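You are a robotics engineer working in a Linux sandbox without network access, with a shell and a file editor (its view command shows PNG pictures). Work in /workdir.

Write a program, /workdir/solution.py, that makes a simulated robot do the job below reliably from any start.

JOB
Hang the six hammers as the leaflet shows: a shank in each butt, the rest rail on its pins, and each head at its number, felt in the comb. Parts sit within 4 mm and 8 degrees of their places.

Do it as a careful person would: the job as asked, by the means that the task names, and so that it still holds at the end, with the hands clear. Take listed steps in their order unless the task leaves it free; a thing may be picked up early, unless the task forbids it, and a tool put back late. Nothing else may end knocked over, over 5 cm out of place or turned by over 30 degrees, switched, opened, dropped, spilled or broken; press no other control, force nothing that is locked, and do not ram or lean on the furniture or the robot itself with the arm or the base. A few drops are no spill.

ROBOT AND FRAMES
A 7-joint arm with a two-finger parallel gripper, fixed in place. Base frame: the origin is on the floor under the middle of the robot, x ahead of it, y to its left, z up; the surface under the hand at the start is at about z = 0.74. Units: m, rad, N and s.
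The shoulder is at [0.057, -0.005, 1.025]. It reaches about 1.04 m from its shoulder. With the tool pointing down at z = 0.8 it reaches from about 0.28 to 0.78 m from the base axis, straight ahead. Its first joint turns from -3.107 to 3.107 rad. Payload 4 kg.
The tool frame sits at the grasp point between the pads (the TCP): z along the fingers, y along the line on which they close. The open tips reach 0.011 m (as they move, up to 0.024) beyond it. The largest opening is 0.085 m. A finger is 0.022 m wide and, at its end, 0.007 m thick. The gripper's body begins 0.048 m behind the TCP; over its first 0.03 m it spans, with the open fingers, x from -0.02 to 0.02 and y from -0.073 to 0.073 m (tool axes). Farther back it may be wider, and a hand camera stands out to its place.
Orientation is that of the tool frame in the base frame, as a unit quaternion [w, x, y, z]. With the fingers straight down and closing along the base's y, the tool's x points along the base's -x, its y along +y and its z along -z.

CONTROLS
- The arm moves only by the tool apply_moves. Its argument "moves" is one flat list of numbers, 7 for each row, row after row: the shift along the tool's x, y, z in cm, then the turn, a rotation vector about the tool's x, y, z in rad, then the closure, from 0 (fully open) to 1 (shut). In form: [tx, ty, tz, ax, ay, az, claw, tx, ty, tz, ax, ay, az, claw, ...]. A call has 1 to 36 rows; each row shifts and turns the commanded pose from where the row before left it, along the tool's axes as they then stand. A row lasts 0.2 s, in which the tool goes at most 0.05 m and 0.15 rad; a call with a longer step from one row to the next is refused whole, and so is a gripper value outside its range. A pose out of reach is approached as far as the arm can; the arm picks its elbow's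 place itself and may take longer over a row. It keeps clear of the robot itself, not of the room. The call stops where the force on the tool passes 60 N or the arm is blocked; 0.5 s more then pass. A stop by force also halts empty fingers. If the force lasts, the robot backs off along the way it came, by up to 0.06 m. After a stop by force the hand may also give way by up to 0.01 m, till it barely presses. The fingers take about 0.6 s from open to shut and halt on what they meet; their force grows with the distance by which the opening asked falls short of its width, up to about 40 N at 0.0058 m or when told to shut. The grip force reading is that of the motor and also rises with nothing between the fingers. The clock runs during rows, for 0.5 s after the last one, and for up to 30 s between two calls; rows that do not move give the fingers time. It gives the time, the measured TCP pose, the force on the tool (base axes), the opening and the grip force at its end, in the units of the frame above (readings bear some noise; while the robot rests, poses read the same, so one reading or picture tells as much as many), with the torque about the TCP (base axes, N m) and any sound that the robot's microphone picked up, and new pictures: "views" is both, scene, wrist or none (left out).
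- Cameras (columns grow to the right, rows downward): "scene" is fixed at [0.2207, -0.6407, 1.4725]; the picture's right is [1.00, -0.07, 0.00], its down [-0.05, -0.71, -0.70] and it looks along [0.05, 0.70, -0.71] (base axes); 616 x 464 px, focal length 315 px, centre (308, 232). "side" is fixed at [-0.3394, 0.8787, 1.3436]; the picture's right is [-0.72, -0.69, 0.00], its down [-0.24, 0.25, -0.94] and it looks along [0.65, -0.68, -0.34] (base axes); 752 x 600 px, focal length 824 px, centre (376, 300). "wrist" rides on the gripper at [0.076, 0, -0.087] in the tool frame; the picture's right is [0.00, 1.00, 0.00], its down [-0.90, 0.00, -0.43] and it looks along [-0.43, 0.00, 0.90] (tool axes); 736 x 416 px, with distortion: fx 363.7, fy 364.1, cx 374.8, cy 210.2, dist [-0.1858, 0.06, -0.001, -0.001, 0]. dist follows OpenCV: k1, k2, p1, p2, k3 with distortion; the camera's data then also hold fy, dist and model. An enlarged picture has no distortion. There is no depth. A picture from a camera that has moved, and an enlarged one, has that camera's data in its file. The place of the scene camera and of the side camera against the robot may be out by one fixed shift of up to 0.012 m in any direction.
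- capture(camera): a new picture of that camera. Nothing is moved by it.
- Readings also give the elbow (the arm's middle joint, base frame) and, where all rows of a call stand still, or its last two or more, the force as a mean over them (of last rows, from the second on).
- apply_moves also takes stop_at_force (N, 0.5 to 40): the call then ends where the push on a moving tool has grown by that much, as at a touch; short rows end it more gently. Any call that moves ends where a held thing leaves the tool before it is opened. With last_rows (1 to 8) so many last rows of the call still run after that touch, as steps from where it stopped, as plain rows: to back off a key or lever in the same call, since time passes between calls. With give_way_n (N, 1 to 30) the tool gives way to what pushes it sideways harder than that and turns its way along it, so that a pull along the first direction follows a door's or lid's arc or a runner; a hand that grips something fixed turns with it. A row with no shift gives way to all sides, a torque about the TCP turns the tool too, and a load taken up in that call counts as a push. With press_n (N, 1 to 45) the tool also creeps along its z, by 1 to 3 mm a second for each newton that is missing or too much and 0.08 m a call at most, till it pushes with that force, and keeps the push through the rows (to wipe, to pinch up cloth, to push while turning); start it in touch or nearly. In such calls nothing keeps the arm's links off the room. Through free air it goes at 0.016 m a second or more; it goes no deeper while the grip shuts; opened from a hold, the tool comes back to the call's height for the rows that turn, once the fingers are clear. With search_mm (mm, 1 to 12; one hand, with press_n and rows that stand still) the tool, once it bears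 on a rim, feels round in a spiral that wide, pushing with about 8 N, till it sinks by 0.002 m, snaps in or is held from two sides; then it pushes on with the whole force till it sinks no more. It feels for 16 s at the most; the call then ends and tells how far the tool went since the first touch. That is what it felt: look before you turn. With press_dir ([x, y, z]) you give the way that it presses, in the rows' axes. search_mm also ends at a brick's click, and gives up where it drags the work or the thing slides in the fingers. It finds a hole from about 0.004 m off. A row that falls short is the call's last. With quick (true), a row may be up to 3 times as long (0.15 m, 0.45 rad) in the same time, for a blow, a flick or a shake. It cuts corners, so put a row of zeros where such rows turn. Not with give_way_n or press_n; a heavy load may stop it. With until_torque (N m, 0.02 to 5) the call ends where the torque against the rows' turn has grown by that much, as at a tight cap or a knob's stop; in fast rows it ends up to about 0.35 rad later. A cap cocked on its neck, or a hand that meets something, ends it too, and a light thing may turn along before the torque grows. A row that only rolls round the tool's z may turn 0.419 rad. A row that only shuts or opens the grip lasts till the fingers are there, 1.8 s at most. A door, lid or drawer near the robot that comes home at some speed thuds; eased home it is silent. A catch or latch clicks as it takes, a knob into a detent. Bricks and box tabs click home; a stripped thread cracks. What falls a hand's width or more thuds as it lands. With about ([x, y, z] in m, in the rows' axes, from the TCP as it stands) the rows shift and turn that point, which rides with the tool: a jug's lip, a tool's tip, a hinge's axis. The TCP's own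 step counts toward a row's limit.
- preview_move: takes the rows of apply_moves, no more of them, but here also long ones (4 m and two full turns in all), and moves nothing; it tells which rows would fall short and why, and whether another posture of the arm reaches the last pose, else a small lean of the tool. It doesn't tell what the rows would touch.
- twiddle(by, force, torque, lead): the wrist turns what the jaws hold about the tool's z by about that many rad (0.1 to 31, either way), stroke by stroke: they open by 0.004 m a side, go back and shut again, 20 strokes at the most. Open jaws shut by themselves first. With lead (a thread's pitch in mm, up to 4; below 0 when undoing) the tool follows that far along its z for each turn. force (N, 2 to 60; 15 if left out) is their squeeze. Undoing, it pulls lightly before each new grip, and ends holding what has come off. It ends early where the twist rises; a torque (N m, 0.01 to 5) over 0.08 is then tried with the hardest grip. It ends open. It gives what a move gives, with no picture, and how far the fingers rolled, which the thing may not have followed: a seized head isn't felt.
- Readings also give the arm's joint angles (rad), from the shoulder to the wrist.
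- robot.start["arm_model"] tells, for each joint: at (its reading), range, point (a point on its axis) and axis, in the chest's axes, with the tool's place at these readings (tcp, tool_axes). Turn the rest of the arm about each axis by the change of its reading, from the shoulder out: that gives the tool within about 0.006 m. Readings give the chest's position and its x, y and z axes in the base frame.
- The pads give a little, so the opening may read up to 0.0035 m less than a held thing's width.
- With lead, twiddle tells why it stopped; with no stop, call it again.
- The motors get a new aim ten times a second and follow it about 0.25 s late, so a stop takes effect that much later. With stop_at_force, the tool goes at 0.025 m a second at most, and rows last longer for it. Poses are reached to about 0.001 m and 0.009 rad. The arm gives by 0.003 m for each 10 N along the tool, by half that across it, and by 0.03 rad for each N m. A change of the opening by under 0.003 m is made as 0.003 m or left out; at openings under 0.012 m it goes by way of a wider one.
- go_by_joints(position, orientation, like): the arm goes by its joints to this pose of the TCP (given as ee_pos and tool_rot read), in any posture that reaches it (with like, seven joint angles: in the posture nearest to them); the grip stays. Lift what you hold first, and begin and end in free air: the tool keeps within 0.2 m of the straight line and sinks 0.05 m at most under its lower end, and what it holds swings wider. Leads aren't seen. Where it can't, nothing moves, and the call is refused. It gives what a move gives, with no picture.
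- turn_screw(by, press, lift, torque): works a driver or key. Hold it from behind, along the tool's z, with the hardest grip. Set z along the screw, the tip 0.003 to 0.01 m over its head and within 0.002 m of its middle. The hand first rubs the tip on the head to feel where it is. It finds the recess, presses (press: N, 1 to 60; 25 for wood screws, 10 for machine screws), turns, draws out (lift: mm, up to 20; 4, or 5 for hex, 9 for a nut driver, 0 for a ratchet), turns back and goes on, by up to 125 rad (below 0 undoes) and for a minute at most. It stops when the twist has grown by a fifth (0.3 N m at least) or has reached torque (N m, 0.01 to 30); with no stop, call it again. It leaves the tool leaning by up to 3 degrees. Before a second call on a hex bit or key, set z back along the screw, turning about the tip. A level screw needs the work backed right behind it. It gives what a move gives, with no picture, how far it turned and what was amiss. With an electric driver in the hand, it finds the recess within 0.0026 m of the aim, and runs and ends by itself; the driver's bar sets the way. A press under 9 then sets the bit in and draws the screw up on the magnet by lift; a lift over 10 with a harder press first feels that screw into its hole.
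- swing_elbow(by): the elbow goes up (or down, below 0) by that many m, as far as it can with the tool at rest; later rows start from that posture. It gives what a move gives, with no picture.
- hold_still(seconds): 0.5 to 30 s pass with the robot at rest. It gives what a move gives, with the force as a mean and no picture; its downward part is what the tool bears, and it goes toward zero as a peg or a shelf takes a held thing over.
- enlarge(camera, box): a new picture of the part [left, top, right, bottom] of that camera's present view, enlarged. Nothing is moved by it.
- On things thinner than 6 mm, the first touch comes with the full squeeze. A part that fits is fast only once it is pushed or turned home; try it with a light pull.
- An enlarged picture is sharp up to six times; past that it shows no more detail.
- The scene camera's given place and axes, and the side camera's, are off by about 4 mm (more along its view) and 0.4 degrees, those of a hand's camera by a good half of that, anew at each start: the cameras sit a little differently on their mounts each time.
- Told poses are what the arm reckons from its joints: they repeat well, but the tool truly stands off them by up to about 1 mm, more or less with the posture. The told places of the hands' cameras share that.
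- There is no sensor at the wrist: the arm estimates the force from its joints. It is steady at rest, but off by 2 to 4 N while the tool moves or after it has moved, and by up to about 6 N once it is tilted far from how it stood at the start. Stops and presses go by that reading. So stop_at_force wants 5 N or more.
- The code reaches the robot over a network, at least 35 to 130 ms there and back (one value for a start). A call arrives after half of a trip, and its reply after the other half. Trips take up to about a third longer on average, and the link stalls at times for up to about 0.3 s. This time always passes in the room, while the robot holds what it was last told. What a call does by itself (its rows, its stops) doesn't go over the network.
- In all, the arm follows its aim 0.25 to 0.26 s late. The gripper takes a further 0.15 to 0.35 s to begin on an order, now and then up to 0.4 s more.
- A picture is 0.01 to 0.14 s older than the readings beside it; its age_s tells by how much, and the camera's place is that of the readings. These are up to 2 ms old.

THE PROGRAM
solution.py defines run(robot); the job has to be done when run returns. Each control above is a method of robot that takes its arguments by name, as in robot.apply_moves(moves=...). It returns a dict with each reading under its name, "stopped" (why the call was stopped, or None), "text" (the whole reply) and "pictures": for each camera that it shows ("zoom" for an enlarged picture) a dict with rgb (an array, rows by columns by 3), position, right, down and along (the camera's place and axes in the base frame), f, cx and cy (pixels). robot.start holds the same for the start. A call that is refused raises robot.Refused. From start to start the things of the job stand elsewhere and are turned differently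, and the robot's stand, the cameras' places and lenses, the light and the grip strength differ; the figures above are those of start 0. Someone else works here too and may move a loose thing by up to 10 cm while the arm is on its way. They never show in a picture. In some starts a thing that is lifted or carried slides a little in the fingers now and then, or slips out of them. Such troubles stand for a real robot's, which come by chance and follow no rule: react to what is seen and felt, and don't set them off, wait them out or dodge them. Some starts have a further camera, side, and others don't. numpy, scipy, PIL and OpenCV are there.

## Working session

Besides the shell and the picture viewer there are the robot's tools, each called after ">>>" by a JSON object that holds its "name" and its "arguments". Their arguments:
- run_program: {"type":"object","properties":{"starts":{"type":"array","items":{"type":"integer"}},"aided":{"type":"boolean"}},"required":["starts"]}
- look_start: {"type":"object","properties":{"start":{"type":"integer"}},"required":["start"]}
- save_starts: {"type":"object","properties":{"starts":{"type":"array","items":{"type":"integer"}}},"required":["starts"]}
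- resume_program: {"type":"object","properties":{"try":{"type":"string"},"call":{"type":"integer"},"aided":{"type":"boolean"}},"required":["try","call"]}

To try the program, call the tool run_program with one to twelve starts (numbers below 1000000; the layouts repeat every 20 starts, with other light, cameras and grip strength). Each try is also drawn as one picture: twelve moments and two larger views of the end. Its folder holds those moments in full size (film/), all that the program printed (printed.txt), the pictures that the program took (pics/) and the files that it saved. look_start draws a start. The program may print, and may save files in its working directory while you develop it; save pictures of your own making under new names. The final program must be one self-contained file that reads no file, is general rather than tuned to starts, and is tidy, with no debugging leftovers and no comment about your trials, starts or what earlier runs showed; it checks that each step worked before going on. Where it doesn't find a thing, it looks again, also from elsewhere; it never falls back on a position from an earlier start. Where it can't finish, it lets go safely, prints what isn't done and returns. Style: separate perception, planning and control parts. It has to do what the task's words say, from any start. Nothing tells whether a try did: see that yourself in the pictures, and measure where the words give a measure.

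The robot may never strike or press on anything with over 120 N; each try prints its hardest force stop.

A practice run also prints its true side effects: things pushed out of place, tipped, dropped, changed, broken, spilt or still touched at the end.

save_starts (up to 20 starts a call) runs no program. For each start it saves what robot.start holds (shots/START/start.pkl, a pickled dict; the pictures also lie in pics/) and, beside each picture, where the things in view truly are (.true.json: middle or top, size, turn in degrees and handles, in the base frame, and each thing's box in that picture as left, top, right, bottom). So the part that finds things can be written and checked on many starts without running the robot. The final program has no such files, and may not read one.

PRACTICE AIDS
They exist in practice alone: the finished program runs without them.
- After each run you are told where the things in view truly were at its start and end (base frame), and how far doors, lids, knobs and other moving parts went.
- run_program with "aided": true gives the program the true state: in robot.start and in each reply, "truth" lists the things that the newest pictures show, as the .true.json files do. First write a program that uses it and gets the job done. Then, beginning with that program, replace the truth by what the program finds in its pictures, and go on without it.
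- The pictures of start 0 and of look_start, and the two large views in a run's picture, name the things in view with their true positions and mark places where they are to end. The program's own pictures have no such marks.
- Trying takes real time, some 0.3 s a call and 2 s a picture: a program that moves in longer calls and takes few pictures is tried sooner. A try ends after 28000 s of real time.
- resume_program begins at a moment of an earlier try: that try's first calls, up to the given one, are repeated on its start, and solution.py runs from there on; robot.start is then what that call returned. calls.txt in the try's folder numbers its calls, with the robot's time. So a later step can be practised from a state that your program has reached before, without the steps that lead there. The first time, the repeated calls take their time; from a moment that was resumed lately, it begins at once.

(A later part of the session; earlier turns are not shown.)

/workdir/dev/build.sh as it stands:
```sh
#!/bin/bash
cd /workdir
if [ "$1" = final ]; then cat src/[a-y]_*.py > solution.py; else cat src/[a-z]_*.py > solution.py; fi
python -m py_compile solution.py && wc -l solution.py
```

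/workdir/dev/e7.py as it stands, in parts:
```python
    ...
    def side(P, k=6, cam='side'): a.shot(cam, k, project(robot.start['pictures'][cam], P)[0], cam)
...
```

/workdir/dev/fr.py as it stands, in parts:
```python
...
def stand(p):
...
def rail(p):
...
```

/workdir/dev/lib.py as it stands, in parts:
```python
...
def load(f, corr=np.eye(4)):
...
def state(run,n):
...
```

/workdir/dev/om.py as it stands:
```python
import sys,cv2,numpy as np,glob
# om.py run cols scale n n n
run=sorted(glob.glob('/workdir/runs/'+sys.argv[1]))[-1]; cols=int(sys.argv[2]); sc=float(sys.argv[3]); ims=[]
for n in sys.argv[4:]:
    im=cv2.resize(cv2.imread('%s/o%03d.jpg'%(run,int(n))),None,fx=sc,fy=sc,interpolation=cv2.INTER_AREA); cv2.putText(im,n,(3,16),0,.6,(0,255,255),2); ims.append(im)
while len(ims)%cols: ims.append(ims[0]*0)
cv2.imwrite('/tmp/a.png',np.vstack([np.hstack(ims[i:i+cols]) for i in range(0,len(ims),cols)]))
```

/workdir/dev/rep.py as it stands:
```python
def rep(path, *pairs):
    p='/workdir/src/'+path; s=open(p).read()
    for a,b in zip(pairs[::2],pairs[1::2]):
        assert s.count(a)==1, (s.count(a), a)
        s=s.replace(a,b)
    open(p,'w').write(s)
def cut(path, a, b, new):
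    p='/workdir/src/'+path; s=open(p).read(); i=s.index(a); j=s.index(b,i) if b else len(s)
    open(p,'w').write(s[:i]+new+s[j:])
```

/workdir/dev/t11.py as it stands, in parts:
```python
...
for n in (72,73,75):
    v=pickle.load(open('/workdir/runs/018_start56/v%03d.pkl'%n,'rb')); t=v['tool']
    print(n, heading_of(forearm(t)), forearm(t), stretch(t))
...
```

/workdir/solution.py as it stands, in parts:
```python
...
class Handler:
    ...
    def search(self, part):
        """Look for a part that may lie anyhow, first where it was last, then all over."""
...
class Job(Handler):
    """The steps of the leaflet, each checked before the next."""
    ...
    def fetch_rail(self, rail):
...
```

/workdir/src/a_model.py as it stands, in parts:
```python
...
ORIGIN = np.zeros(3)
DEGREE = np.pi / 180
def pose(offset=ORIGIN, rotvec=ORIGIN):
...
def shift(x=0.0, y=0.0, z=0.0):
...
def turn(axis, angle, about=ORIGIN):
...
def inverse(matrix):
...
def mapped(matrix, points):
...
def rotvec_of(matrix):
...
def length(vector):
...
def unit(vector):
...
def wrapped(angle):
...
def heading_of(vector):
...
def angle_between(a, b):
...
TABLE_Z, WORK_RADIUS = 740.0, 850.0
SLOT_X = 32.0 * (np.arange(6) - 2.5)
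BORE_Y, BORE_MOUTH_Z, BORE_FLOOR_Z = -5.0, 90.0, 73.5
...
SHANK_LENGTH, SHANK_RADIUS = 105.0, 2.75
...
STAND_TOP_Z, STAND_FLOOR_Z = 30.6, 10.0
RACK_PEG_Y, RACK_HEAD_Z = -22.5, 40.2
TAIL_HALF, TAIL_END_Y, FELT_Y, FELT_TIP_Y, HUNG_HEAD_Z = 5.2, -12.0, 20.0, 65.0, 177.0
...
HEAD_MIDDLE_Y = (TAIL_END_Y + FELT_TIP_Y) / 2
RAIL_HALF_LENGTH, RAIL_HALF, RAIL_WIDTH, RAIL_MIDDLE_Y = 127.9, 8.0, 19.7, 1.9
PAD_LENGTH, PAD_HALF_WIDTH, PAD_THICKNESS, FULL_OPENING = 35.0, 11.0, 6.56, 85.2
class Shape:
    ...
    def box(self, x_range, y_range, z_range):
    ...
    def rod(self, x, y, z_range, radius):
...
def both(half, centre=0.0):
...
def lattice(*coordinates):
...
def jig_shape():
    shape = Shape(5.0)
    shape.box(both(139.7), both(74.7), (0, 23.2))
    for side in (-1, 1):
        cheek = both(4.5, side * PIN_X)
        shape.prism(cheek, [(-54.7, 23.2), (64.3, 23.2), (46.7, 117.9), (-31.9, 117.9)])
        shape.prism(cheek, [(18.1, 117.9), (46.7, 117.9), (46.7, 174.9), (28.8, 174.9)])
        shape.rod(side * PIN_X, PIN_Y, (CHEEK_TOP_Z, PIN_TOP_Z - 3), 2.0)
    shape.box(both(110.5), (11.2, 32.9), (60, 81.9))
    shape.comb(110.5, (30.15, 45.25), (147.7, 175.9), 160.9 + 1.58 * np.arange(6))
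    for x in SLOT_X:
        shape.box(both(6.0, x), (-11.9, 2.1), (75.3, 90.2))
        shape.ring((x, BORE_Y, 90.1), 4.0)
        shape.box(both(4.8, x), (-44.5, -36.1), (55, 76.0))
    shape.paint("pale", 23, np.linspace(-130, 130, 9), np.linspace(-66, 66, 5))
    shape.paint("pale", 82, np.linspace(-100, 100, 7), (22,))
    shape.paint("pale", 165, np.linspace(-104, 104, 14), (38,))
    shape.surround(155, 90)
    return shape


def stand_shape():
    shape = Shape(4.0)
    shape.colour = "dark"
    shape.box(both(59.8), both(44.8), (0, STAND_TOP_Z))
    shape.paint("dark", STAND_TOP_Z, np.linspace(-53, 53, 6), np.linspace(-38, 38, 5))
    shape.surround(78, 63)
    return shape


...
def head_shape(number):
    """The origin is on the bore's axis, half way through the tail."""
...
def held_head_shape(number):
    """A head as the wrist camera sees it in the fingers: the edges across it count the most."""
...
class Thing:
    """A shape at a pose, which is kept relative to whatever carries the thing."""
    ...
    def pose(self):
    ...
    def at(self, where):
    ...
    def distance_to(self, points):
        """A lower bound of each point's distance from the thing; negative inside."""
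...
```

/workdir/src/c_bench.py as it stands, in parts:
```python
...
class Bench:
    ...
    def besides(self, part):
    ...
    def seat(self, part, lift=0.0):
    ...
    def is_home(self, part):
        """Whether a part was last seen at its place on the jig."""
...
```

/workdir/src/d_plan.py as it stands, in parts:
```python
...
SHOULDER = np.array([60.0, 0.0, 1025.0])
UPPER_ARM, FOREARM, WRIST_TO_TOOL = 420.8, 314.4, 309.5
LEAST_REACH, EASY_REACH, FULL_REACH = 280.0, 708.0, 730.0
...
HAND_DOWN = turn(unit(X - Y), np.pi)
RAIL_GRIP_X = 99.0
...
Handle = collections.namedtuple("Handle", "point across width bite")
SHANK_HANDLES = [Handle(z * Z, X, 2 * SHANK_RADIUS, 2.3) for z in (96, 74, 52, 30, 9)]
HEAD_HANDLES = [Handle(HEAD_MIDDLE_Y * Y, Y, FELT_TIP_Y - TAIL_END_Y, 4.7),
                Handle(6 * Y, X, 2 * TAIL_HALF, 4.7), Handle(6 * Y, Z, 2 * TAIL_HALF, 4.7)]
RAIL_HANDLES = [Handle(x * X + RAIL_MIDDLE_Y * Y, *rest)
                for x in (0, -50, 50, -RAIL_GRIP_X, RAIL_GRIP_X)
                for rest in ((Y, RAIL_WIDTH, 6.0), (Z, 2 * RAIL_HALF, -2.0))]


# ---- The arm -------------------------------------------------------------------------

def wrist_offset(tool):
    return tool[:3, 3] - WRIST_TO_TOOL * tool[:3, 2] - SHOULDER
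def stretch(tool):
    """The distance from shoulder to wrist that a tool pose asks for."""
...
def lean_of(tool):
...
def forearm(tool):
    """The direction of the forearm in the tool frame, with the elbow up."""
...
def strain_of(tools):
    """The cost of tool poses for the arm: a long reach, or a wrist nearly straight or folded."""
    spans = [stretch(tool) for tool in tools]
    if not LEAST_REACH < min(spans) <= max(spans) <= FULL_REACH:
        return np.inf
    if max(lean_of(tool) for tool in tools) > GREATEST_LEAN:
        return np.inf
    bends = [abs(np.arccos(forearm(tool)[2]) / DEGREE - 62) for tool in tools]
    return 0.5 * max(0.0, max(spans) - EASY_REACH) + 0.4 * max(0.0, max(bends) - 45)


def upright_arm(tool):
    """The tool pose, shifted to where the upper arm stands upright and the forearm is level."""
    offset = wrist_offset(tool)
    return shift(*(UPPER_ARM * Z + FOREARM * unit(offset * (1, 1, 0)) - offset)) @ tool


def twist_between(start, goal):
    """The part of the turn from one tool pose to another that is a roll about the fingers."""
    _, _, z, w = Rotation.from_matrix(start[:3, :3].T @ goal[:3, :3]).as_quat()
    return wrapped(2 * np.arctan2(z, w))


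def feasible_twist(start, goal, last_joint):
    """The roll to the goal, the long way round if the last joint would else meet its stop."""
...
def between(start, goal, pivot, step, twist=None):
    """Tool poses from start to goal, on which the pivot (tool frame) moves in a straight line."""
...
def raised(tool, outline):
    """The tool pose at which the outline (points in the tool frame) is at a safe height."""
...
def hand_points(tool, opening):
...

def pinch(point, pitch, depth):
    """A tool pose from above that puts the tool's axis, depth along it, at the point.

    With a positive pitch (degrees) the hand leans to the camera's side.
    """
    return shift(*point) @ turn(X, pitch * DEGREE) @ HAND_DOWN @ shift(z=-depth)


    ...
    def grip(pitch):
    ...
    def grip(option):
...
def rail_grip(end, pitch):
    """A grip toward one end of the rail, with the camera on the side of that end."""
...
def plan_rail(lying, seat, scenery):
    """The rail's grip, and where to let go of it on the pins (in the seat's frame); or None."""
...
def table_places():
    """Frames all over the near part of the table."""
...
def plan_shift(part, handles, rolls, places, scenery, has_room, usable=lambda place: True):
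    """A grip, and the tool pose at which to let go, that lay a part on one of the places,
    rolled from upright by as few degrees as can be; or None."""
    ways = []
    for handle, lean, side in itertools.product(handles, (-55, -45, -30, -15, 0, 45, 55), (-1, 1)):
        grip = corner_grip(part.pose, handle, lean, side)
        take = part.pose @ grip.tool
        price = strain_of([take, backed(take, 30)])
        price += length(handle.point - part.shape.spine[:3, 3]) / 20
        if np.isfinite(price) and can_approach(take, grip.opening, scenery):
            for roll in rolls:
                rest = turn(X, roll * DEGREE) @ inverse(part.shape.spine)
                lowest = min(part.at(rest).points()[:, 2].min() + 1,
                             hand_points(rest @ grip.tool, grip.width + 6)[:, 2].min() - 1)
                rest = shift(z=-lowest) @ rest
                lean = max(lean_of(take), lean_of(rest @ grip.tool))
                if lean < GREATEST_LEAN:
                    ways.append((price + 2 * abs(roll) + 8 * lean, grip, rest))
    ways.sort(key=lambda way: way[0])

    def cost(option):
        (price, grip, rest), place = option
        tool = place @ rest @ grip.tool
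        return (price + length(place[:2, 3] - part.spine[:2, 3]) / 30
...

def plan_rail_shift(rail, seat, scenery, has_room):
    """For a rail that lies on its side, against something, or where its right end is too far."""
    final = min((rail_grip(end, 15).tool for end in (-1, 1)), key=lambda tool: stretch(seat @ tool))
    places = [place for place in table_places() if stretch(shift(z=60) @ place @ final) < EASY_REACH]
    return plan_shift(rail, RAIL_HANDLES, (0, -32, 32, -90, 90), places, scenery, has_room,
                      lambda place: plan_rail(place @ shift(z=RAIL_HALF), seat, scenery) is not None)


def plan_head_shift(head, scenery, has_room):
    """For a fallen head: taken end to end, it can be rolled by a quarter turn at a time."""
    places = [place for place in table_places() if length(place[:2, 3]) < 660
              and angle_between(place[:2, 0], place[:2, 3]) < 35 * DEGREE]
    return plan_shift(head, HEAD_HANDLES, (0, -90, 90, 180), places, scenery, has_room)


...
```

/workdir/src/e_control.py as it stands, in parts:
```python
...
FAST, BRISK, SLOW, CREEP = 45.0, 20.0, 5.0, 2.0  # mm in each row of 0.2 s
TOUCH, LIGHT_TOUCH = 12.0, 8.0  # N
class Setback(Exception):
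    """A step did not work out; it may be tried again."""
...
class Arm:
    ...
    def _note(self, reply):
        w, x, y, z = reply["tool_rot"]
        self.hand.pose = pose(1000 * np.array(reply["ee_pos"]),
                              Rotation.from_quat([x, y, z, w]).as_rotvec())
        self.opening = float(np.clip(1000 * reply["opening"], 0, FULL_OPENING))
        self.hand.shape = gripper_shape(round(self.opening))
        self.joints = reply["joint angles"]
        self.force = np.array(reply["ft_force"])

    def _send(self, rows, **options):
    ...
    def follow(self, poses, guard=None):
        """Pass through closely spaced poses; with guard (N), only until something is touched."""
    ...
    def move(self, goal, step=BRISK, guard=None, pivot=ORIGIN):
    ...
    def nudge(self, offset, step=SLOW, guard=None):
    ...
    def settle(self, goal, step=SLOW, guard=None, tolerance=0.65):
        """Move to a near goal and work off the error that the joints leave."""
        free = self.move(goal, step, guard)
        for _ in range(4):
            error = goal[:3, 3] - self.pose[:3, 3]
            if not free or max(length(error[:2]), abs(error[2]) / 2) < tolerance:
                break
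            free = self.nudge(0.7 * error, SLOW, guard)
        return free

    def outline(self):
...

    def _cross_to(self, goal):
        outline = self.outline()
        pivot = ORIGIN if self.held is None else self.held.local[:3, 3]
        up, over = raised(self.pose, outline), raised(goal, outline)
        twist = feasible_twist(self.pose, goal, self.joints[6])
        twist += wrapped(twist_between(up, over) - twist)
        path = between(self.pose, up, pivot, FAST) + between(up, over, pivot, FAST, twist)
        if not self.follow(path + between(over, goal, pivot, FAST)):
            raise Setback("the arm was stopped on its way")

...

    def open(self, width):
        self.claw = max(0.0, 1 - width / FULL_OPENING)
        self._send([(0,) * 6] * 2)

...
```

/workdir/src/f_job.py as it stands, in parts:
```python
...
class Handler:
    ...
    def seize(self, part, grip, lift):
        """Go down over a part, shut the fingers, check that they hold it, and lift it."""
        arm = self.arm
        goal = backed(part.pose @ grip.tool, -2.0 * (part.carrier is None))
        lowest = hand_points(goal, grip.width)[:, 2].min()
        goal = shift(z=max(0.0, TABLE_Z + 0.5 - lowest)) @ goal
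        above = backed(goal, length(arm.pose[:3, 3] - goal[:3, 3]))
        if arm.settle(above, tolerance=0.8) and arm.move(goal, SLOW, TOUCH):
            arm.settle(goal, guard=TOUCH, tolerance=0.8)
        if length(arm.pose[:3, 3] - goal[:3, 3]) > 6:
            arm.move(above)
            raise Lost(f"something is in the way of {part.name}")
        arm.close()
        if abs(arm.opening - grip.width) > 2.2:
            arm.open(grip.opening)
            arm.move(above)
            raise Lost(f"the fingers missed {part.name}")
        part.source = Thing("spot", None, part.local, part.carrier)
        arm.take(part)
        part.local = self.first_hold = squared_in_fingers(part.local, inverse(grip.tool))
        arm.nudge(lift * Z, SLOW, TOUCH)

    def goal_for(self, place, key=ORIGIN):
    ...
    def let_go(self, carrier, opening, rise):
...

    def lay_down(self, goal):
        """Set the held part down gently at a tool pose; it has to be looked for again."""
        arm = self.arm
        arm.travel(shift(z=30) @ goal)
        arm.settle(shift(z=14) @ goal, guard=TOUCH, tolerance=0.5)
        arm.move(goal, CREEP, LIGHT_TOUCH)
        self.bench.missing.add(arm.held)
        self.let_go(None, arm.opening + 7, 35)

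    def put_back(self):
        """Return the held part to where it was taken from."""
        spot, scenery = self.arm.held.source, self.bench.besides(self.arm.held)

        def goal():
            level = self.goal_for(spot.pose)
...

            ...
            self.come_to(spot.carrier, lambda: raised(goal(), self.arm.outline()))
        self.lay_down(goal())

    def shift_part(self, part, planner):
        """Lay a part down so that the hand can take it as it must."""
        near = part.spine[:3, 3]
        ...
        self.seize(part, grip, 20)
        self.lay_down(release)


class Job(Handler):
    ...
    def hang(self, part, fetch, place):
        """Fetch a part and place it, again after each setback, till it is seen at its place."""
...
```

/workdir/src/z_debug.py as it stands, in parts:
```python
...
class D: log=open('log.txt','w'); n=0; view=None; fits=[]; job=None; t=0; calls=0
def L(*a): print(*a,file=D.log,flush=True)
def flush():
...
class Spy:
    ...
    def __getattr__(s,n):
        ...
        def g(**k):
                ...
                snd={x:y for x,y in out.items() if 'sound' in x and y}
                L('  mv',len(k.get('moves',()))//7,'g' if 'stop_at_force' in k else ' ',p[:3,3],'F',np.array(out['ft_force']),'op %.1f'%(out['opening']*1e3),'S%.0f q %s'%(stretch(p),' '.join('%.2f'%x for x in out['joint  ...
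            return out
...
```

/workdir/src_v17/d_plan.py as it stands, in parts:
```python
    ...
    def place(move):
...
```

View /tmp/a.png

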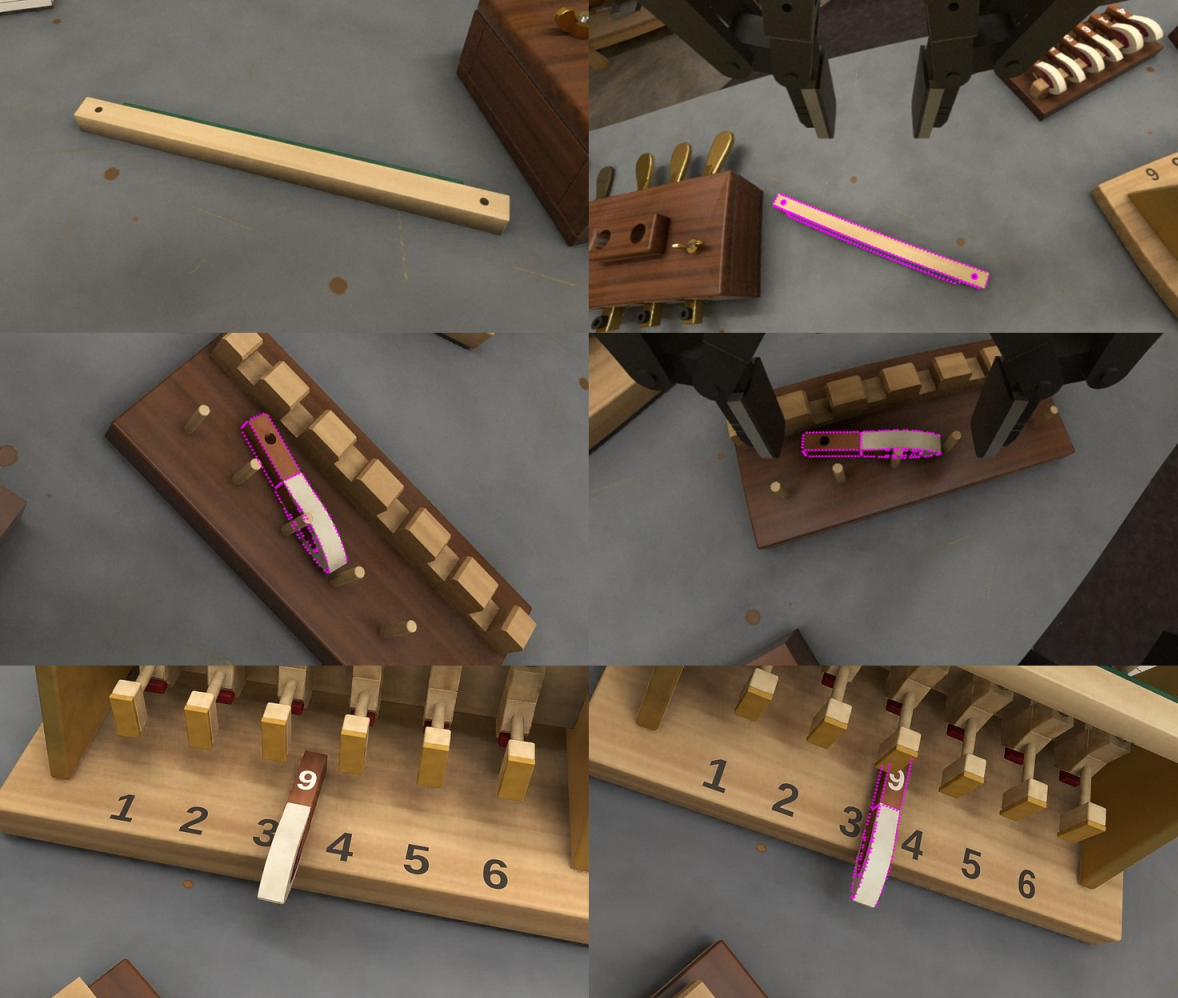

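```bash
cd /workdir; python - <<'E'
exec(open('dev/rep.py').read())
cut('d_plan.py','def upright_arm(tool):','def twist_between','''def elbow_swing(tool, elbow):
    """How far the elbow is swung aside from its highest place."""
    outward = unit(wrist_offset(tool))
    return angle_between(np.cross(outward, elbow - SHOULDER), np.cross(outward, Z))


def neutral(tool):
    """A tool pose near this one at which the upper arm is upright and the wrist almost straight."""
    facing = turn(Z, np.clip(heading_of(wrist_offset(tool)), -0.5, 0.5))
    wrist = SHOULDER + UPPER_ARM * Z + mapped(facing @ turn(Y, 0.55), FOREARM * X)
    goal = shift(*wrist) @ facing @ turn(Y, 0.7 + np.pi / 2) @ shift(z=WRIST_TO_TOOL)
    return goal @ turn(Z, twist_between(goal, tool))


''')
cut('e_control.py','    def _cross_to(self, goal):','    def open(self, width):','''    def _cross_over(self, goal, pivot):
        """Rise to the safe height and go to above the goal; False if the arm gets tangled."""
        outline = self.outline()
        up, over = raised(self.pose, outline), raised(goal, outline)
        twist = feasible_twist(self.pose, goal, self.joints[6])
        twist += wrapped(twist_between(up, over) - twist)
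        if not self.follow(between(self.pose, up, pivot, FAST) + between(up, over, pivot, FAST, twist)):
            raise Setback("the arm was stopped on its way")
        return (max(abs(self.joints[2]), abs(self.joints[4])) < 2.2
                and elbow_swing(self.pose, self.elbow) < 1.0
                and length(rotvec_of(inverse(self.pose) @ over)) < 0.2)

    def _go_by_joints(self, goal, like):
        x, y, z, w = Rotation.from_matrix(goal[:3, :3]).as_quat()
        like = [heading_of(wrist_offset(goal)), *like]
        with contextlib.suppress(self.robot.Refused):
            self._note(self.robot.go_by_joints(position=list(goal[:3, 3] / 1000),
                                               orientation=[w, x, y, z], like=like))

    def travel(self, goal):
        """Go to a pose in free air by way of the safe height.

        Joints that have wound up against each other on the way are unwound in the neutral pose,
        where that hardly moves the hand.
        """
        pivot = ORIGIN if self.held is None else self.held.local[:3, 3]
        if not self._cross_over(goal, pivot):
            self._cross_over(neutral(self.pose), pivot)
            self._note(self.robot.swing_elbow(by=0.4))
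            self._go_by_joints(neutral(self.pose), (0, 0, 2.1, 0, 0.2, 0))
            self._go_by_joints(raised(goal, self.outline()), (0.4, 0, 1.5, 0, 1, 0))
            self._cross_over(goal, pivot)
        for step in (FAST, BRISK):
            error = inverse(self.pose) @ goal
            if length(error[:3, 3]) > 3 or length(rotvec_of(error)) > 0.02:
                if not self.move(goal, step, pivot=pivot):
                    raise Setback("the arm was stopped on its way")

''')
rep('e_control.py','''        self.joints = reply["joint angles"]
''','''        self.joints, self.elbow = reply["joint angles"], 1000 * np.array(reply["elbow"])
''','''        self.force = np.array(reply["ft_force"])
''','',
'''        """Move to a near goal and work off the error that the joints leave."""''','''        """Move to a near goal and work off the error that the joints leave; False if the
        hand does not get there."""''',
'''            free = self.nudge(0.7 * error, SLOW, guard)
        return free
''','''            free = self.nudge(0.7 * error, SLOW, guard)
        return free and length(goal[:3, 3] - self.pose[:3, 3]) < 4
''')
rep('a_model.py','''    shape.colour = "dark"
    shape.box(both(104.4)''','''    for x in SLOT_X:
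        shape.rod(x, RACK_PEG_Y, (19.0, RACK_HEAD_Z + 1.5), SHANK_RADIUS)
    shape.colour = "dark"
    shape.box(both(104.4)''')
rep('z_debug.py',"'S%.0f q %s'%(stretch(p),","'S%.0f e%.1f q %s'%(stretch(p),elbow_swing(p,1000*np.array(out['elbow'])),","L('  mv',","L('  mv' if n=='apply_moves' else '  '+n,")
E
cat > dev/x_resume.py <<'E'

def resumed(robot):
    s=dict(robot.hold_still(seconds=0.5)); s['pictures']={c:robot.capture(camera=c)['pictures'][c] for c in('wrist','scene')}
    r=Spy(robot); r.start=s; D.drops={}
    job=Job(r); b=job.bench; job.arm.mount=inverse(STATE['tool'])@STATE['camera']; b.table=STATE['table']; b.missing=set()
    job.arm.claw=1-job.arm.opening/FULL_OPENING
    C={None:None,**{t.name:t for t in b.everything[:4]}}
    for t,(nm,p,c,m) in zip(b.everything,STATE['things']):
        t.name=nm; t.carrier=C[c]; t.pose=p
        if m: b.missing.add(t)
        if nm[-1].isdigit():
            k=int(nm[-1])
            if nm[0]=='h': t.shape=t.free_shape=head_shape(k); t.held_shape=held_head_shape(k); t.seat=shift(SLOT_X[k-1],BORE_Y,HUNG_HEAD_Z)
            else: t.seat=shift(SLOT_X[k-1],BORE_Y,BORE_FLOOR_Z)
    b.shanks.sort(key=lambda t:t.name); b.heads.sort(key=lambda t:t.name)
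    return job
def brief(p): return '(%.0f %.0f %.1f yaw %.0f up %s)'%(*p[:3,3],np.degrees(heading_of(p[:3,0])),p[2,:3].round(2))
def run(robot):
    try: experiment(resumed(robot))
    except Exception: print(traceback.format_exc()[-700:])
    flush(); print('end t=%.0f pics %d calls %d'%(D.t,D.n,D.calls))
E
cat > dev/mkres.py <<'E'
# mkres.py RUN PIC experiment.py
import sys,glob,pickle,re
d=glob.glob('/workdir/runs/'+sys.argv[1])[-1]; n=int(sys.argv[2]); v=pickle.load(open('%s/v%03d.pkl'%(d,n),'rb')); del v['pic']
src=''.join(open(f).read() for f in sorted(glob.glob('/workdir/src/[a-z]_*.py')))
open('/workdir/solution.py','w').write(src+'\nSTATE=pickle.loads(%r)\n'%pickle.dumps(v)+open('/workdir/dev/x_resume.py').read()+open(sys.argv[3]).read())
print(d, re.search(r'^PIC %d .*'%n,open(d+'/log.txt').read(),re.M).group(0))
E
cat > dev/e1.py <<'E'
def experiment(job):
    b=job.bench; rail=b.rail; b.missing.discard(rail)
    job.fetch_rail(rail); print('held',job.arm.held is rail, np.array(job.arm.joints))
E
python dev/mkres.py 022_start102 130 dev/e1.py; grep -E '^PIC (7[2-9]|8[0-9]|129|130) |PINNED' runs/022_start102/log.txt | tr '\n' ';'; python - <<'E'
exec(open('/workdir/dev/lib.py').read())
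for n in (84,96,108,120,131):
    b=state('022_start102',n)[0]; print(n,brief(b.rail.pose),b.rail.pose[2,:3])
t=neutral(shift(500,100,1000)@HAND_DOWN); print(t, stretch(t), np.degrees(np.arccos(forearm(t)[2])))
E
```

```text
/workdir/runs/022_start102 PIC 130 f=692 t=868 call 441
   PINNED True;   PINNED True;PIC 72 f=363 t=422 call 250;PIC 73 f=363 t=443 call 263;PIC 74 f=749 t=443 call 264;PIC 75 f=1340 t=443 call 265;PIC 76 f=1113 t=443 call 266;PIC 77 f=363 t=448 call 268;PIC 78 f=363 t=459 call 271;PIC 79 f=363 t=461 call 273;PIC 80 f=399 t=487 call 276;PIC 81 f=416 t=490 call 278;PIC 82 f=379 t=492 call 280;   PINNED True;PIC 83 f=363 t=505 call 283;PIC 84 f=363 t=519 call 288;PIC 85 f=363 t=551 call 302;PIC 86 f=754 t=551 call 303;PIC 87 f=1311 t=551 call 304;PIC 88 f=1117 t=551 call 305;PIC 89 f=363 t=556 call 308;   PINNED True;   PINNED True;   PINNED True;PIC 129 f=697 t=866 call 439;PIC 130 f=692 t=868 call 441;   PINNED True;   PINNED True;   PINNED True;   PINNED True;   PINNED True;84 (602.9 -357.5 751.8 yaw -173.1 tilt 90.0) [ 0. -1.  0.]
96 (629.0 -365.8 751.8 yaw -120.1 tilt 90.0) [ 0. -1.  0.]
108 (630.1 -367.2 751.8 yaw -120.4 tilt 90.0) [ 0. -1.  0.]
120 (629.4 -365.8 751.8 yaw -120.8 tilt 90.0) [ 0. -1.  0.]
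131 (645.9 -372.7 748.0 yaw -119.6 tilt 0.0) [0. 0. 1.]
[[   0.08   -0.66    0.75  552.2 ]
 [  -0.98    0.08    0.17  111.86]
 [  -0.17   -0.75   -0.64 1082.08]
 [   0.      0.      0.      1.  ]] 370.96827493019856 8.594366926962323
```

>>> {"name": "resume_program", "arguments": {"try": "022_start102", "call": 441}}

```text
start 102: the program ran to its end; ended at 917 s after 21 calls; force stops 0; side effects: none; picture: runs/023_start102/film.png
truly, at the start (base frame, m): hammer jig middle [0.685, 0.03, 0.828], turned -79.0 degrees; hammer shank middle [0.469, 0.186, 0.802], turned -96.0 degrees; felt hammer head middle [0.447, -0.012, 0.779], turned -71.0 degrees; hammer shank middle [0.517, 0.181, 0.802], turned -96.0 degrees; felt hammer head middle [0.489, -0.133, 0.779], turned -71.0 degrees; hammer shank middle [0.465, 0.147, 0.802], turned -96.0 degrees; felt hammer head middle [0.468, -0.073, 0.779], turned -71.0 degrees; hammer shank middle [0.513, 0.141, 0.802], turned -96.0 degrees; felt hammer head middle [0.436, 0.018, 0.779], turned -71.0 degrees; hammer shank middle [0.461, 0.107, 0.802], turned -96.0 degrees; felt hammer head middle [0.478, -0.103, 0.779], turned -71.0 degrees; hammer shank middle [0.508, 0.102, 0.802], turned -96.0 degrees; felt hammer head middle [0.457, -0.043, 0.779], turned -71.0 degrees; hammer rest rail middle [0.608, -0.35, 0.748], turned -167.0 degrees; head rack middle [0.459, -0.059, 0.761], turned -71.0 degrees; brass wing nut middle [0.645, -0.543, 0.822], turned -90.0 degrees
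truly, at the end (base frame, m): hammer jig middle [0.685, 0.03, 0.828], turned -79.0 degrees; hammer shank middle [0.677, 0.045, 0.866], turned -119.0 degrees; felt hammer head middle [0.447, -0.012, 0.779], turned -71.0 degrees; hammer shank middle [0.695, -0.05, 0.866], turned -123.0 degrees; felt hammer head middle [0.489, -0.133, 0.779], turned -71.0 degrees; hammer shank middle [0.671, 0.076, 0.866], turned -109.0 degrees; felt hammer head middle [0.468, -0.073, 0.779], turned -71.0 degrees; hammer shank middle [0.689, -0.018, 0.866], turned 41.0 degrees; felt hammer head middle [0.436, 0.018, 0.779], turned -71.0 degrees; hammer shank middle [0.665, 0.108, 0.866], turned -77.0 degrees; felt hammer head middle [0.478, -0.103, 0.779], turned -71.0 degrees; hammer shank middle [0.683, 0.013, 0.866], turned -108.0 degrees; felt hammer head middle [0.457, -0.043, 0.779], turned -71.0 degrees; hammer rest rail middle [0.65, -0.375, 0.748], turned -119.0 degrees; brass wing nut middle [0.645, -0.543, 0.822], turned -90.0 degrees; left pedal middle [0.597, -0.568, 0.779], turned -90.0 degrees
t=917 pic 2 call 18 setback: the fingers missed the rail
oints))
    ~~~~~~~~~~~~~~^^^^^^
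  File "solution.py", line 2018, in g
    try: return f(s,*a,**k)
                ~^^^^^^^^^^
  File "solution.py", line 1794, in fetch_rail
    return self.shift_part(rail, functools.partial(plan_rail_shift, rail, bench.seat(rail)))
           ~~~~~~~~~~~~~~~^^^^^^^^^^^^^^^^^^^^^^^^^^^^^^^^^^^^^^^^^^^^^^^^^^^^^^^^^^^^^^^^^^
  File "solution.py", line 2018, in g
    try: return f(s,*a,**k)
                ~^^^^^^^^^^
  File "solution.py", line 1710, in shift_part
    self.seize(part, grip, 20)
    ~~~~~~~~~~^^^^^^^^^^^^^^^^
  File "solution.py", line 1630, in seize
    raise Lost(f"the fingers missed {part.name}")
<run_path>.Lost: the fingers missed the rail

end t=917 pics 2 calls 18
```

```bash
cd /workdir; cut -c1-150 runs/023_start102/log.txt; python dev/om.py 023* 2 0.9 1 2
```

```text
== fetch_rail the rail
== shift_part the rail 
  mv 36   [ 509.5 -178.1 1100.4] F [ 0.1 -2.  -0.7] op 85.1 S611 e1.4 q 2.19 -0.93 1.34 1.23 -2.00 -2.05 3.06   
  mv 9   [ 508.6 -177.8 1100.1] F [ 0.  -2.5 -0.2] op 85.1 S610 e1.4 q 2.19 -0.93 1.34 1.23 -2.01 -2.05 3.06   
  mv 9   [ 545.5 -137.8 1082.3] F [ 2.9 -2.3  1.8] op 85.1 S372 e1.4 q 1.78 -0.96 1.07 2.15 -1.50 -1.33 2.49   
  swing_elbow 0   [ 545.7 -138.  1082.1] F [ 1.2 -0.9  1.6] op 85.1 S372 e0.3 q 1.30 -0.25 1.39 2.15 -1.98 -0.34 2.75   
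  go_by_joints 0   [ 545.8 -137.9 1082.4] F [-0.5 -2.4  1.4] op 85.1 S372 e0.0 q -0.56 0.01 -0.28 2.11 -0.02 0.15 0.70   
  go_by_joints 0   [ 427.1 -121.2 1176.9] F [-0.2 -1.   1.1] op 85.1 S602 e1.0 q -1.13 0.59 -1.65 1.21 0.63 1.92 2.21   
  mv 3   [ 426.5 -120.5 1176.9] F [ 0.  -1.4  1.4] op 85.1 S602 e1.0 q -1.13 0.58 -1.63 1.21 0.61 1.90 2.23   
PIC 1 f=363 t=897 call 8
  mv 2   [ 426.6 -120.4 1176.8] F [ 0.  -1.3  1.4] op 29.7 S602 e1.0 q -1.13 0.58 -1.63 1.21 0.61 1.90 2.23   
  mv 35   [ 629.2 -364.2  972. ] F [ 0.6 -0.1  0.3] op 29.7 S608 e0.2 q -0.74 0.69 -0.30 1.20 0.24 0.90 -1.66   
  mv 5   [ 628.7 -363.1  802.7] F [ 0.4 -1.1  2.1] op 29.7 S564 e0.2 q -0.70 0.89 -0.22 1.40 0.30 0.50 -1.73   
PIC 2 f=363 t=908 call 12
   fit e rail q=0.95 [-0.1  7.1  1.5] [-0.  -0.1  0.1] 1
  mv 2   [ 629.9 -363.7  803. ] F [-1.  -1.   1.7] op 29.7 S566 e0.2 q -0.70 0.89 -0.22 1.40 0.30 0.50 -1.74   
  mv 9 g [ 641.2 -370.6  769.2] F [ 2.9 -0.3  3.9] op 29.7 S576 e0.2 q -0.69 0.97 -0.20 1.35 0.30 0.47 -1.73   
  mv 2 g [ 641.2 -370.6  769.5] F [ 2.7 -0.4  3.7] op 29.7 S576 e0.2 q -0.69 0.97 -0.20 1.35 0.30 0.47 -1.73   
  mv 2   [ 641.7 -370.9  771.3] F [ 2.  -0.9  5. ] op 20.8 S577 e0.2 q -0.68 0.96 -0.20 1.35 0.30 0.47 -1.73   
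  mv 2   [ 641.  -370.5  769.6] F [ 1.9 -1.3  2.4] op 30.4 S576 e0.2 q -0.68 0.96 -0.20 1.35 0.30 0.47 -1.73   
  mv 3   [ 629.7 -363.7  802.9] F [-0.2 -3.2  0.8] op 30.4 S565 e0.2 q -0.69 0.89 -0.20 1.40 0.29 0.50 -1.72   
!! SETBACK the fingers missed the rail
```

View /tmp/a.png

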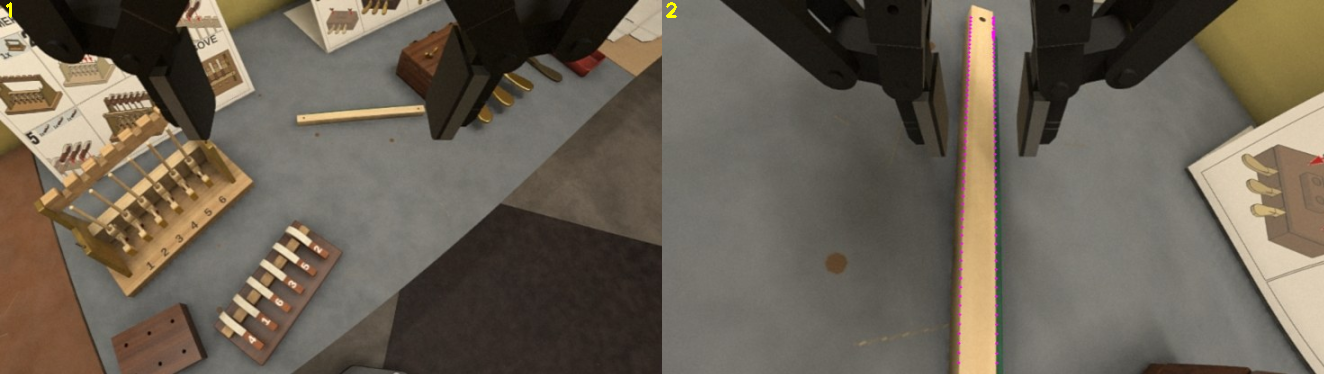

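```bash
cd /workdir; python - <<'E'
exec(open('dev/rep.py').read())
cut('e_control.py','    def _go_by_joints(self, goal, like):','        for step in (FAST, BRISK):','''    def _untangle(self, pivot):
        """Unwind joints that have turned against each other, in a pose that this hardly shifts."""
        goal = neutral(self.pose)
        self._cross_over(goal, pivot)
        self._note(self.robot.swing_elbow(by=0.4))
        x, y, z, w = Rotation.from_matrix(goal[:3, :3]).as_quat()
        like = [heading_of(wrist_offset(goal)), 0, 0, 2.1, 0, 0.15, heading_of(forearm(goal))]
        with contextlib.suppress(self.robot.Refused):
            self._note(self.robot.go_by_joints(position=list(goal[:3, 3] / 1000),
                                               orientation=[w, x, y, z], like=like))

    def travel(self, goal):
        """Go to a pose in free air by way of the safe height."""
        pivot = ORIGIN if self.held is None else self.held.local[:3, 3]
        if not self._cross_over(goal, pivot):
            self._untangle(pivot)
            self._cross_over(goal, pivot)
''')
cut('d_plan.py','HEAD_HANDLES = [','\n\n# ---- The arm','''HEAD_HANDLES = [Handle(HEAD_MIDDLE_Y * Y, Y, FELT_TIP_Y - TAIL_END_Y, 4.7),
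                Handle(6 * Y, X, 2 * TAIL_HALF, 4.7), Handle(6 * Y, Z, 2 * TAIL_HALF, 4.7),
                Handle(48 * Y, X, 2 * TAIL_HALF, 4.7)]
RAIL_HANDLES = [Handle(x * X + RAIL_MIDDLE_Y * Y, across, width, 6.0)
                for x in (-RAIL_GRIP_X, RAIL_GRIP_X, 0, -50, 50)
                for across, width in ((Y, RAIL_WIDTH), (Z, 2 * RAIL_HALF))]
''')
rep('d_plan.py','''                lowest = min(part.at(rest).points()[:, 2].min() + 1,
                             hand_points(rest @ grip.tool, grip.width + 6)[:, 2].min() - 1)
                rest = shift(z=-lowest) @ rest
''','''                lowest = min(part.at(rest).points()[:, 2].min() + 1,
                             hand_points(rest @ grip.tool, grip.opening)[:, 2].min() + headroom)
                rest = shift(z=-lowest) @ rest
''','''    ways = []
''','''    ways, headroom = [], places[0][2, 3] - TABLE_Z - 0.5
''','''def pinch(point, pitch, depth):''','''def way_out(part, scenery):
    """The least shift aside after which a loose part can be lifted straight up."""
    def free(aside):
        path = np.vstack([np.linspace(aside / 4, aside, 4) + 4 * Z, aside + lattice(0, 0, range(9, 160, 5))])
        points = (part.points()[::3, None] + path).reshape(-1, 3)
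        return all(thing.distance_to(points).min() > 0 for thing in scenery)

    shifts = [mapped(turn(Z, angle * DEGREE), way * X) for way, angle in lattice((15, 30, 45), range(0, 360, 30))]
    return next(filter(free, [ORIGIN, *shifts]), ORIGIN)


def pinch(point, pitch, depth):''')
cut('d_plan.py','def plan_rail_shift(','def plan_head_shift','''def plan_rail_shift(rail, seat, stand, scenery, has_room):
    """For a rail that lies against something, or where its right end is too far, or on its side.

    It is tipped upright on top of the empty stand, where the lower finger has room.
    """
    def usable(place):
        return plan_rail(place @ shift(z=RAIL_HALF), seat, scenery) is not None

    final = min((rail_grip(end, 15).tool for end in (-1, 1)), key=lambda tool: stretch(seat @ tool))
    places = [place for place in table_places() if stretch(shift(z=60) @ place @ final) < EASY_REACH]
    tops = [stand.pose @ pose(STAND_TOP_Z * Z, Z * yaw * DEGREE) for yaw in range(0, 360, 15)]
    return (plan_shift(rail, RAIL_HANDLES, (0,), places, scenery, has_room, usable)
            or plan_shift(rail, RAIL_HANDLES[:4], (-29, 29), tops, scenery, lambda *points: True)
            or plan_shift(rail, RAIL_HANDLES, (-90, 90), places, scenery, has_room, usable))


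''')
rep('f_job.py','''            return self.shift_part(rail, functools.partial(plan_rail_shift, rail, bench.seat(rail)))
''','''            planner = functools.partial(plan_rail_shift, rail, bench.seat(rail), bench.stand)
            return self.shift_part(rail, planner)
''','''        part.source = Thing("spot", None, part.local, part.carrier)
''','''        part.source = Thing("spot", None, part.local, part.carrier)
        aside = way_out(part, self.bench.besides(part)) if part.carrier is None else ORIGIN
''','''        arm.nudge(lift * Z, SLOW, TOUCH)
''','''        if aside.any():
            arm.nudge(aside + 5 * Z, SLOW, TOUCH)
        arm.nudge(lift * Z, SLOW, TOUCH)
''','''    def lay_down(self, goal):''','''    def lay_down(self, goal, opening):''','self.let_go(None, arm.opening + 7, 35)','self.let_go(None, opening, 35)',
'self.lay_down(goal())','self.lay_down(goal(), self.arm.opening + 8)','self.lay_down(release)','self.lay_down(release, grip.opening)')
E
cat > dev/e1.py <<'E'
def experiment(job):
    b=job.bench; rail=b.rail; b.missing.discard(rail)
    job.hang(rail,job.fetch_rail,job.place_rail); print('home',b.is_home(rail))
E
cat > dev/t13.py <<'E'
exec(open('/workdir/dev/lib.py').read())
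import random
for run,n in [('022_start102',83),('022_start100',70),('022_start101',57),('022_start104',73),('021_start103',64),('018_start26',45),('018_start56',45),('017_start51',45),('017_start53',45),('017_start54',45),('017_start55',45),('017_start57',45),('017_start58',45),('017_start59',45),('017_start60',45),('017_start61',45),('017_start62',45)]:
    try: b=state(run,n)[0]
    except Exception as e: print(run,repr(e)[:60]); continue
    r=b.rail; r.carrier=None; out=[]
    for k in range(3):
        r.pose=pose((random.uniform(500,650),random.uniform(-380,-280),TABLE_Z+9.85),Z*random.uniform(0,6.3))@turn(X,random.choice((-1,1))*np.pi/2)@shift(y=-1.9)
        t=time.time(); p=plan_rail_shift(r,b.seat(r),b.stand,b.besides(r),lambda *a:True)
        out.append('None' if p is None else 'lean %.0f S%.0f bend %.0f up %s %.1fs'%(np.degrees(lean_of(p[1])),stretch(p[1]),np.degrees(np.arccos(forearm(p[1])[2])),(p[1]@inverse(p[0].tool))[2,2].round(2),time.time()-t))
    print(run,out)
E
python dev/t13.py; python dev/mkres.py 022_start102 83 dev/e1.py
```

```text
022_start102 ['lean 61 S577 bend 92 up 0.87 0.2s', 'lean 61 S327 bend 64 up 0.87 0.3s', 'lean 61 S337 bend 60 up 0.88 0.4s']
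022_start100 ['lean 61 S618 bend 92 up 0.88 0.1s', 'lean 61 S652 bend 101 up 0.88 0.1s', 'lean 61 S652 bend 101 up 0.88 0.1s']
022_start101 ['lean 61 S642 bend 100 up 0.87 0.1s', 'lean 61 S642 bend 100 up 0.87 0.1s', 'lean 61 S642 bend 100 up 0.87 0.1s']
022_start104 ['lean 61 S290 bend 53 up 0.87 0.1s', 'lean 61 S288 bend 53 up 0.88 0.1s', 'lean 61 S589 bend 98 up 0.87 0.1s']
021_start103 ['lean 61 S342 bend 59 up 0.88 0.1s', 'lean 61 S533 bend 74 up 0.87 0.1s', 'lean 61 S661 bend 102 up 0.87 0.1s']
018_start26 ['lean 61 S451 bend 55 up 0.88 0.2s', 'lean 61 S676 bend 82 up 0.87 0.2s', 'lean 61 S494 bend 69 up 0.88 0.3s']
018_start56 ['lean 61 S465 bend 74 up 0.88 0.5s', 'lean 61 S465 bend 74 up 0.88 0.2s', 'lean 61 S315 bend 59 up 0.88 0.2s']
017_start51 ['lean 61 S300 bend 67 up 0.87 0.2s', 'lean 61 S551 bend 88 up 0.87 0.1s', 'lean 61 S614 bend 100 up 0.87 0.3s']
017_start53 ['lean 61 S376 bend 62 up 0.87 0.5s', 'lean 61 S300 bend 62 up 0.87 0.5s', 'lean 61 S300 bend 62 up 0.87 0.3s']
017_start54 ['lean 61 S333 bend 65 up 0.88 0.2s', 'lean 61 S590 bend 91 up 0.87 0.4s', 'lean 61 S592 bend 92 up 0.87 0.4s']
017_start55 ['lean 61 S300 bend 56 up 0.88 0.1s', 'lean 61 S457 bend 74 up 0.87 0.1s', 'lean 61 S414 bend 63 up 0.88 0.3s']
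017_start57 ['lean 62 S312 bend 72 up 0.87 0.4s', 'lean 61 S309 bend 67 up 0.87 0.4s', 'lean 61 S592 bend 87 up 0.87 0.3s']
017_start58 ['lean 61 S571 bend 90 up 0.87 0.2s', 'lean 61 S315 bend 66 up 0.87 0.2s', 'lean 61 S659 bend 93 up 0.87 0.2s']
017_start59 ['lean 61 S378 bend 62 up 0.88 0.2s', 'lean 61 S643 bend 103 up 0.87 0.2s', 'lean 61 S533 bend 80 up 0.88 0.4s']
017_start60 ['lean 61 S340 bend 58 up 0.88 0.2s', 'lean 61 S451 bend 65 up 0.87 0.2s', 'lean 61 S314 bend 63 up 0.87 0.4s']
017_start61 ['lean 61 S343 bend 62 up 0.88 0.2s', 'lean 61 S484 bend 57 up 0.88 0.2s', 'lean 61 S343 bend 62 up 0.88 0.2s']
017_start62 ['lean 61 S284 bend 60 up 0.87 0.3s', 'lean 61 S438 bend 69 up 0.87 0.1s', 'lean 61 S454 bend 62 up 0.87 0.4s']
/workdir/runs/022_start102 PIC 83 f=363 t=505 call 283
```

>>> {"name": "resume_program", "arguments": {"try": "022_start102", "call": 283, "aided": true}}

```text
start 102: the program ran to its end; ended at 706 s after 86 calls; force stops 0; side effects: none; picture: runs/024_start102/film.png
truly, at the start (base frame, m): hammer jig middle [0.685, 0.03, 0.828], turned -79.0 degrees; hammer shank middle [0.469, 0.186, 0.802], turned -96.0 degrees; felt hammer head middle [0.447, -0.012, 0.779], turned -71.0 degrees; hammer shank middle [0.517, 0.181, 0.802], turned -96.0 degrees; felt hammer head middle [0.489, -0.133, 0.779], turned -71.0 degrees; hammer shank middle [0.465, 0.147, 0.802], turned -96.0 degrees; felt hammer head middle [0.468, -0.073, 0.779], turned -71.0 degrees; hammer shank middle [0.513, 0.141, 0.802], turned -96.0 degrees; felt hammer head middle [0.436, 0.018, 0.779], turned -71.0 degrees; hammer shank middle [0.461, 0.107, 0.802], turned -96.0 degrees; felt hammer head middle [0.478, -0.103, 0.779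], turned -71.0 degrees; hammer shank middle [0.508, 0.102, 0.802], turned -96.0 degrees; felt hammer head middle [0.457, -0.043, 0.779], turned -71.0 degrees; hammer rest rail middle [0.608, -0.35, 0.748], turned -167.0 degrees; head rack middle [0.459, -0.059, 0.761], turned -71.0 degrees; brass wing nut middle [0.645, -0.543, 0.822], turned -90.0 degrees
truly, at the end (base frame, m): hammer jig middle [0.685, 0.03, 0.828], turned -79.0 degrees; hammer shank middle [0.677, 0.045, 0.866], turned -119.0 degrees; felt hammer head middle [0.447, -0.012, 0.779], turned -71.0 degrees; hammer shank middle [0.695, -0.05, 0.866], turned -123.0 degrees; felt hammer head middle [0.489, -0.133, 0.779], turned -71.0 degrees; hammer shank middle [0.671, 0.076, 0.866], turned -109.0 degrees; felt hammer head middle [0.468, -0.073, 0.779], turned -71.0 degrees; hammer shank middle [0.689, -0.018, 0.866], turned 41.0 degrees; felt hammer head middle [0.436, 0.018, 0.779], turned -71.0 degrees; hammer shank middle [0.665, 0.108, 0.866], turned -77.0 degrees; felt hammer head middle [0.478, -0.103, 0.779], turned -71.0 degrees; hammer shank middle [0.683, 0.013, 0.866], turned -108.0 degrees; felt hammer head middle [0.457, -0.043, 0.779], turned -71.0 degrees; hammer rest rail middle [0.667, 0.026, 0.866], turned -79.0 degrees; leaflet middle [0.931, -0.025, 0.873], turned -91.0 degrees; head rack middle [0.459, -0.059, 0.761], turned -71.0 degrees
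home True
end t=705 pics 20 calls 83
```

```bash
cd /workdir; python - <<'E'
exec(open('dev/rep.py').read())
rep('d_plan.py','''    return 0.5 * max(0.0, max(spans) - EASY_REACH) + 0.4 * max(0.0, max(bends) - 45)
''','''    excess = max(0.0, max(spans) - EASY_REACH, LEAST_REACH + 45 - min(spans))
    return 0.5 * excess + 0.4 * max(0.0, max(bends) - 45)
''')
E
dev/build.sh; grep -E '^==|!!|PINNED|TRUE|stopped|joints|swing' runs/024_start102/log.txt | cut -c1-140 | head -30
```

```text
2097 solution.py
== fetch_rail the rail
== shift_part the rail 
== lay_down  30.0
== let_go  30.0 35
== search the rail
== find 
   PINNED True
   TRUE-est [ 0.2 -1.  -0.4] tilt 0 est 0.0
== fetch_rail the rail
  swing_elbow 0   [ 540.4  156.6 1081.7] F [ 2.6 -2.3  0.3] op 36.3 S372 e0.2 q -0.99 0.14 -1.40 2.09 0.82 0.22 2.65   
  go_by_joints 0   [ 540.1  155.8 1081.9] F [1.  0.1 1.5] op 36.3 S370 e0.0 q 0.10 0.01 -0.21 2.12 -0.02 0.14 -2.84   
== place_rail the rail
   TRUE-est [ 0.6 -0.6  2.9] tilt 0 est 0.4
== check_hold  27
   TRUE-est [0.8 0.4 1.8] tilt 0 est 0.3
   TRUE-est [0.1 0.1 2.3] tilt 0 est 0.3
   TRUE-est [1.2 0.7 1.6] tilt 0 est 0.3
   TRUE-est [1.2 0.4 2.4] tilt 0 est 0.3
== let_go jig 27 30
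```

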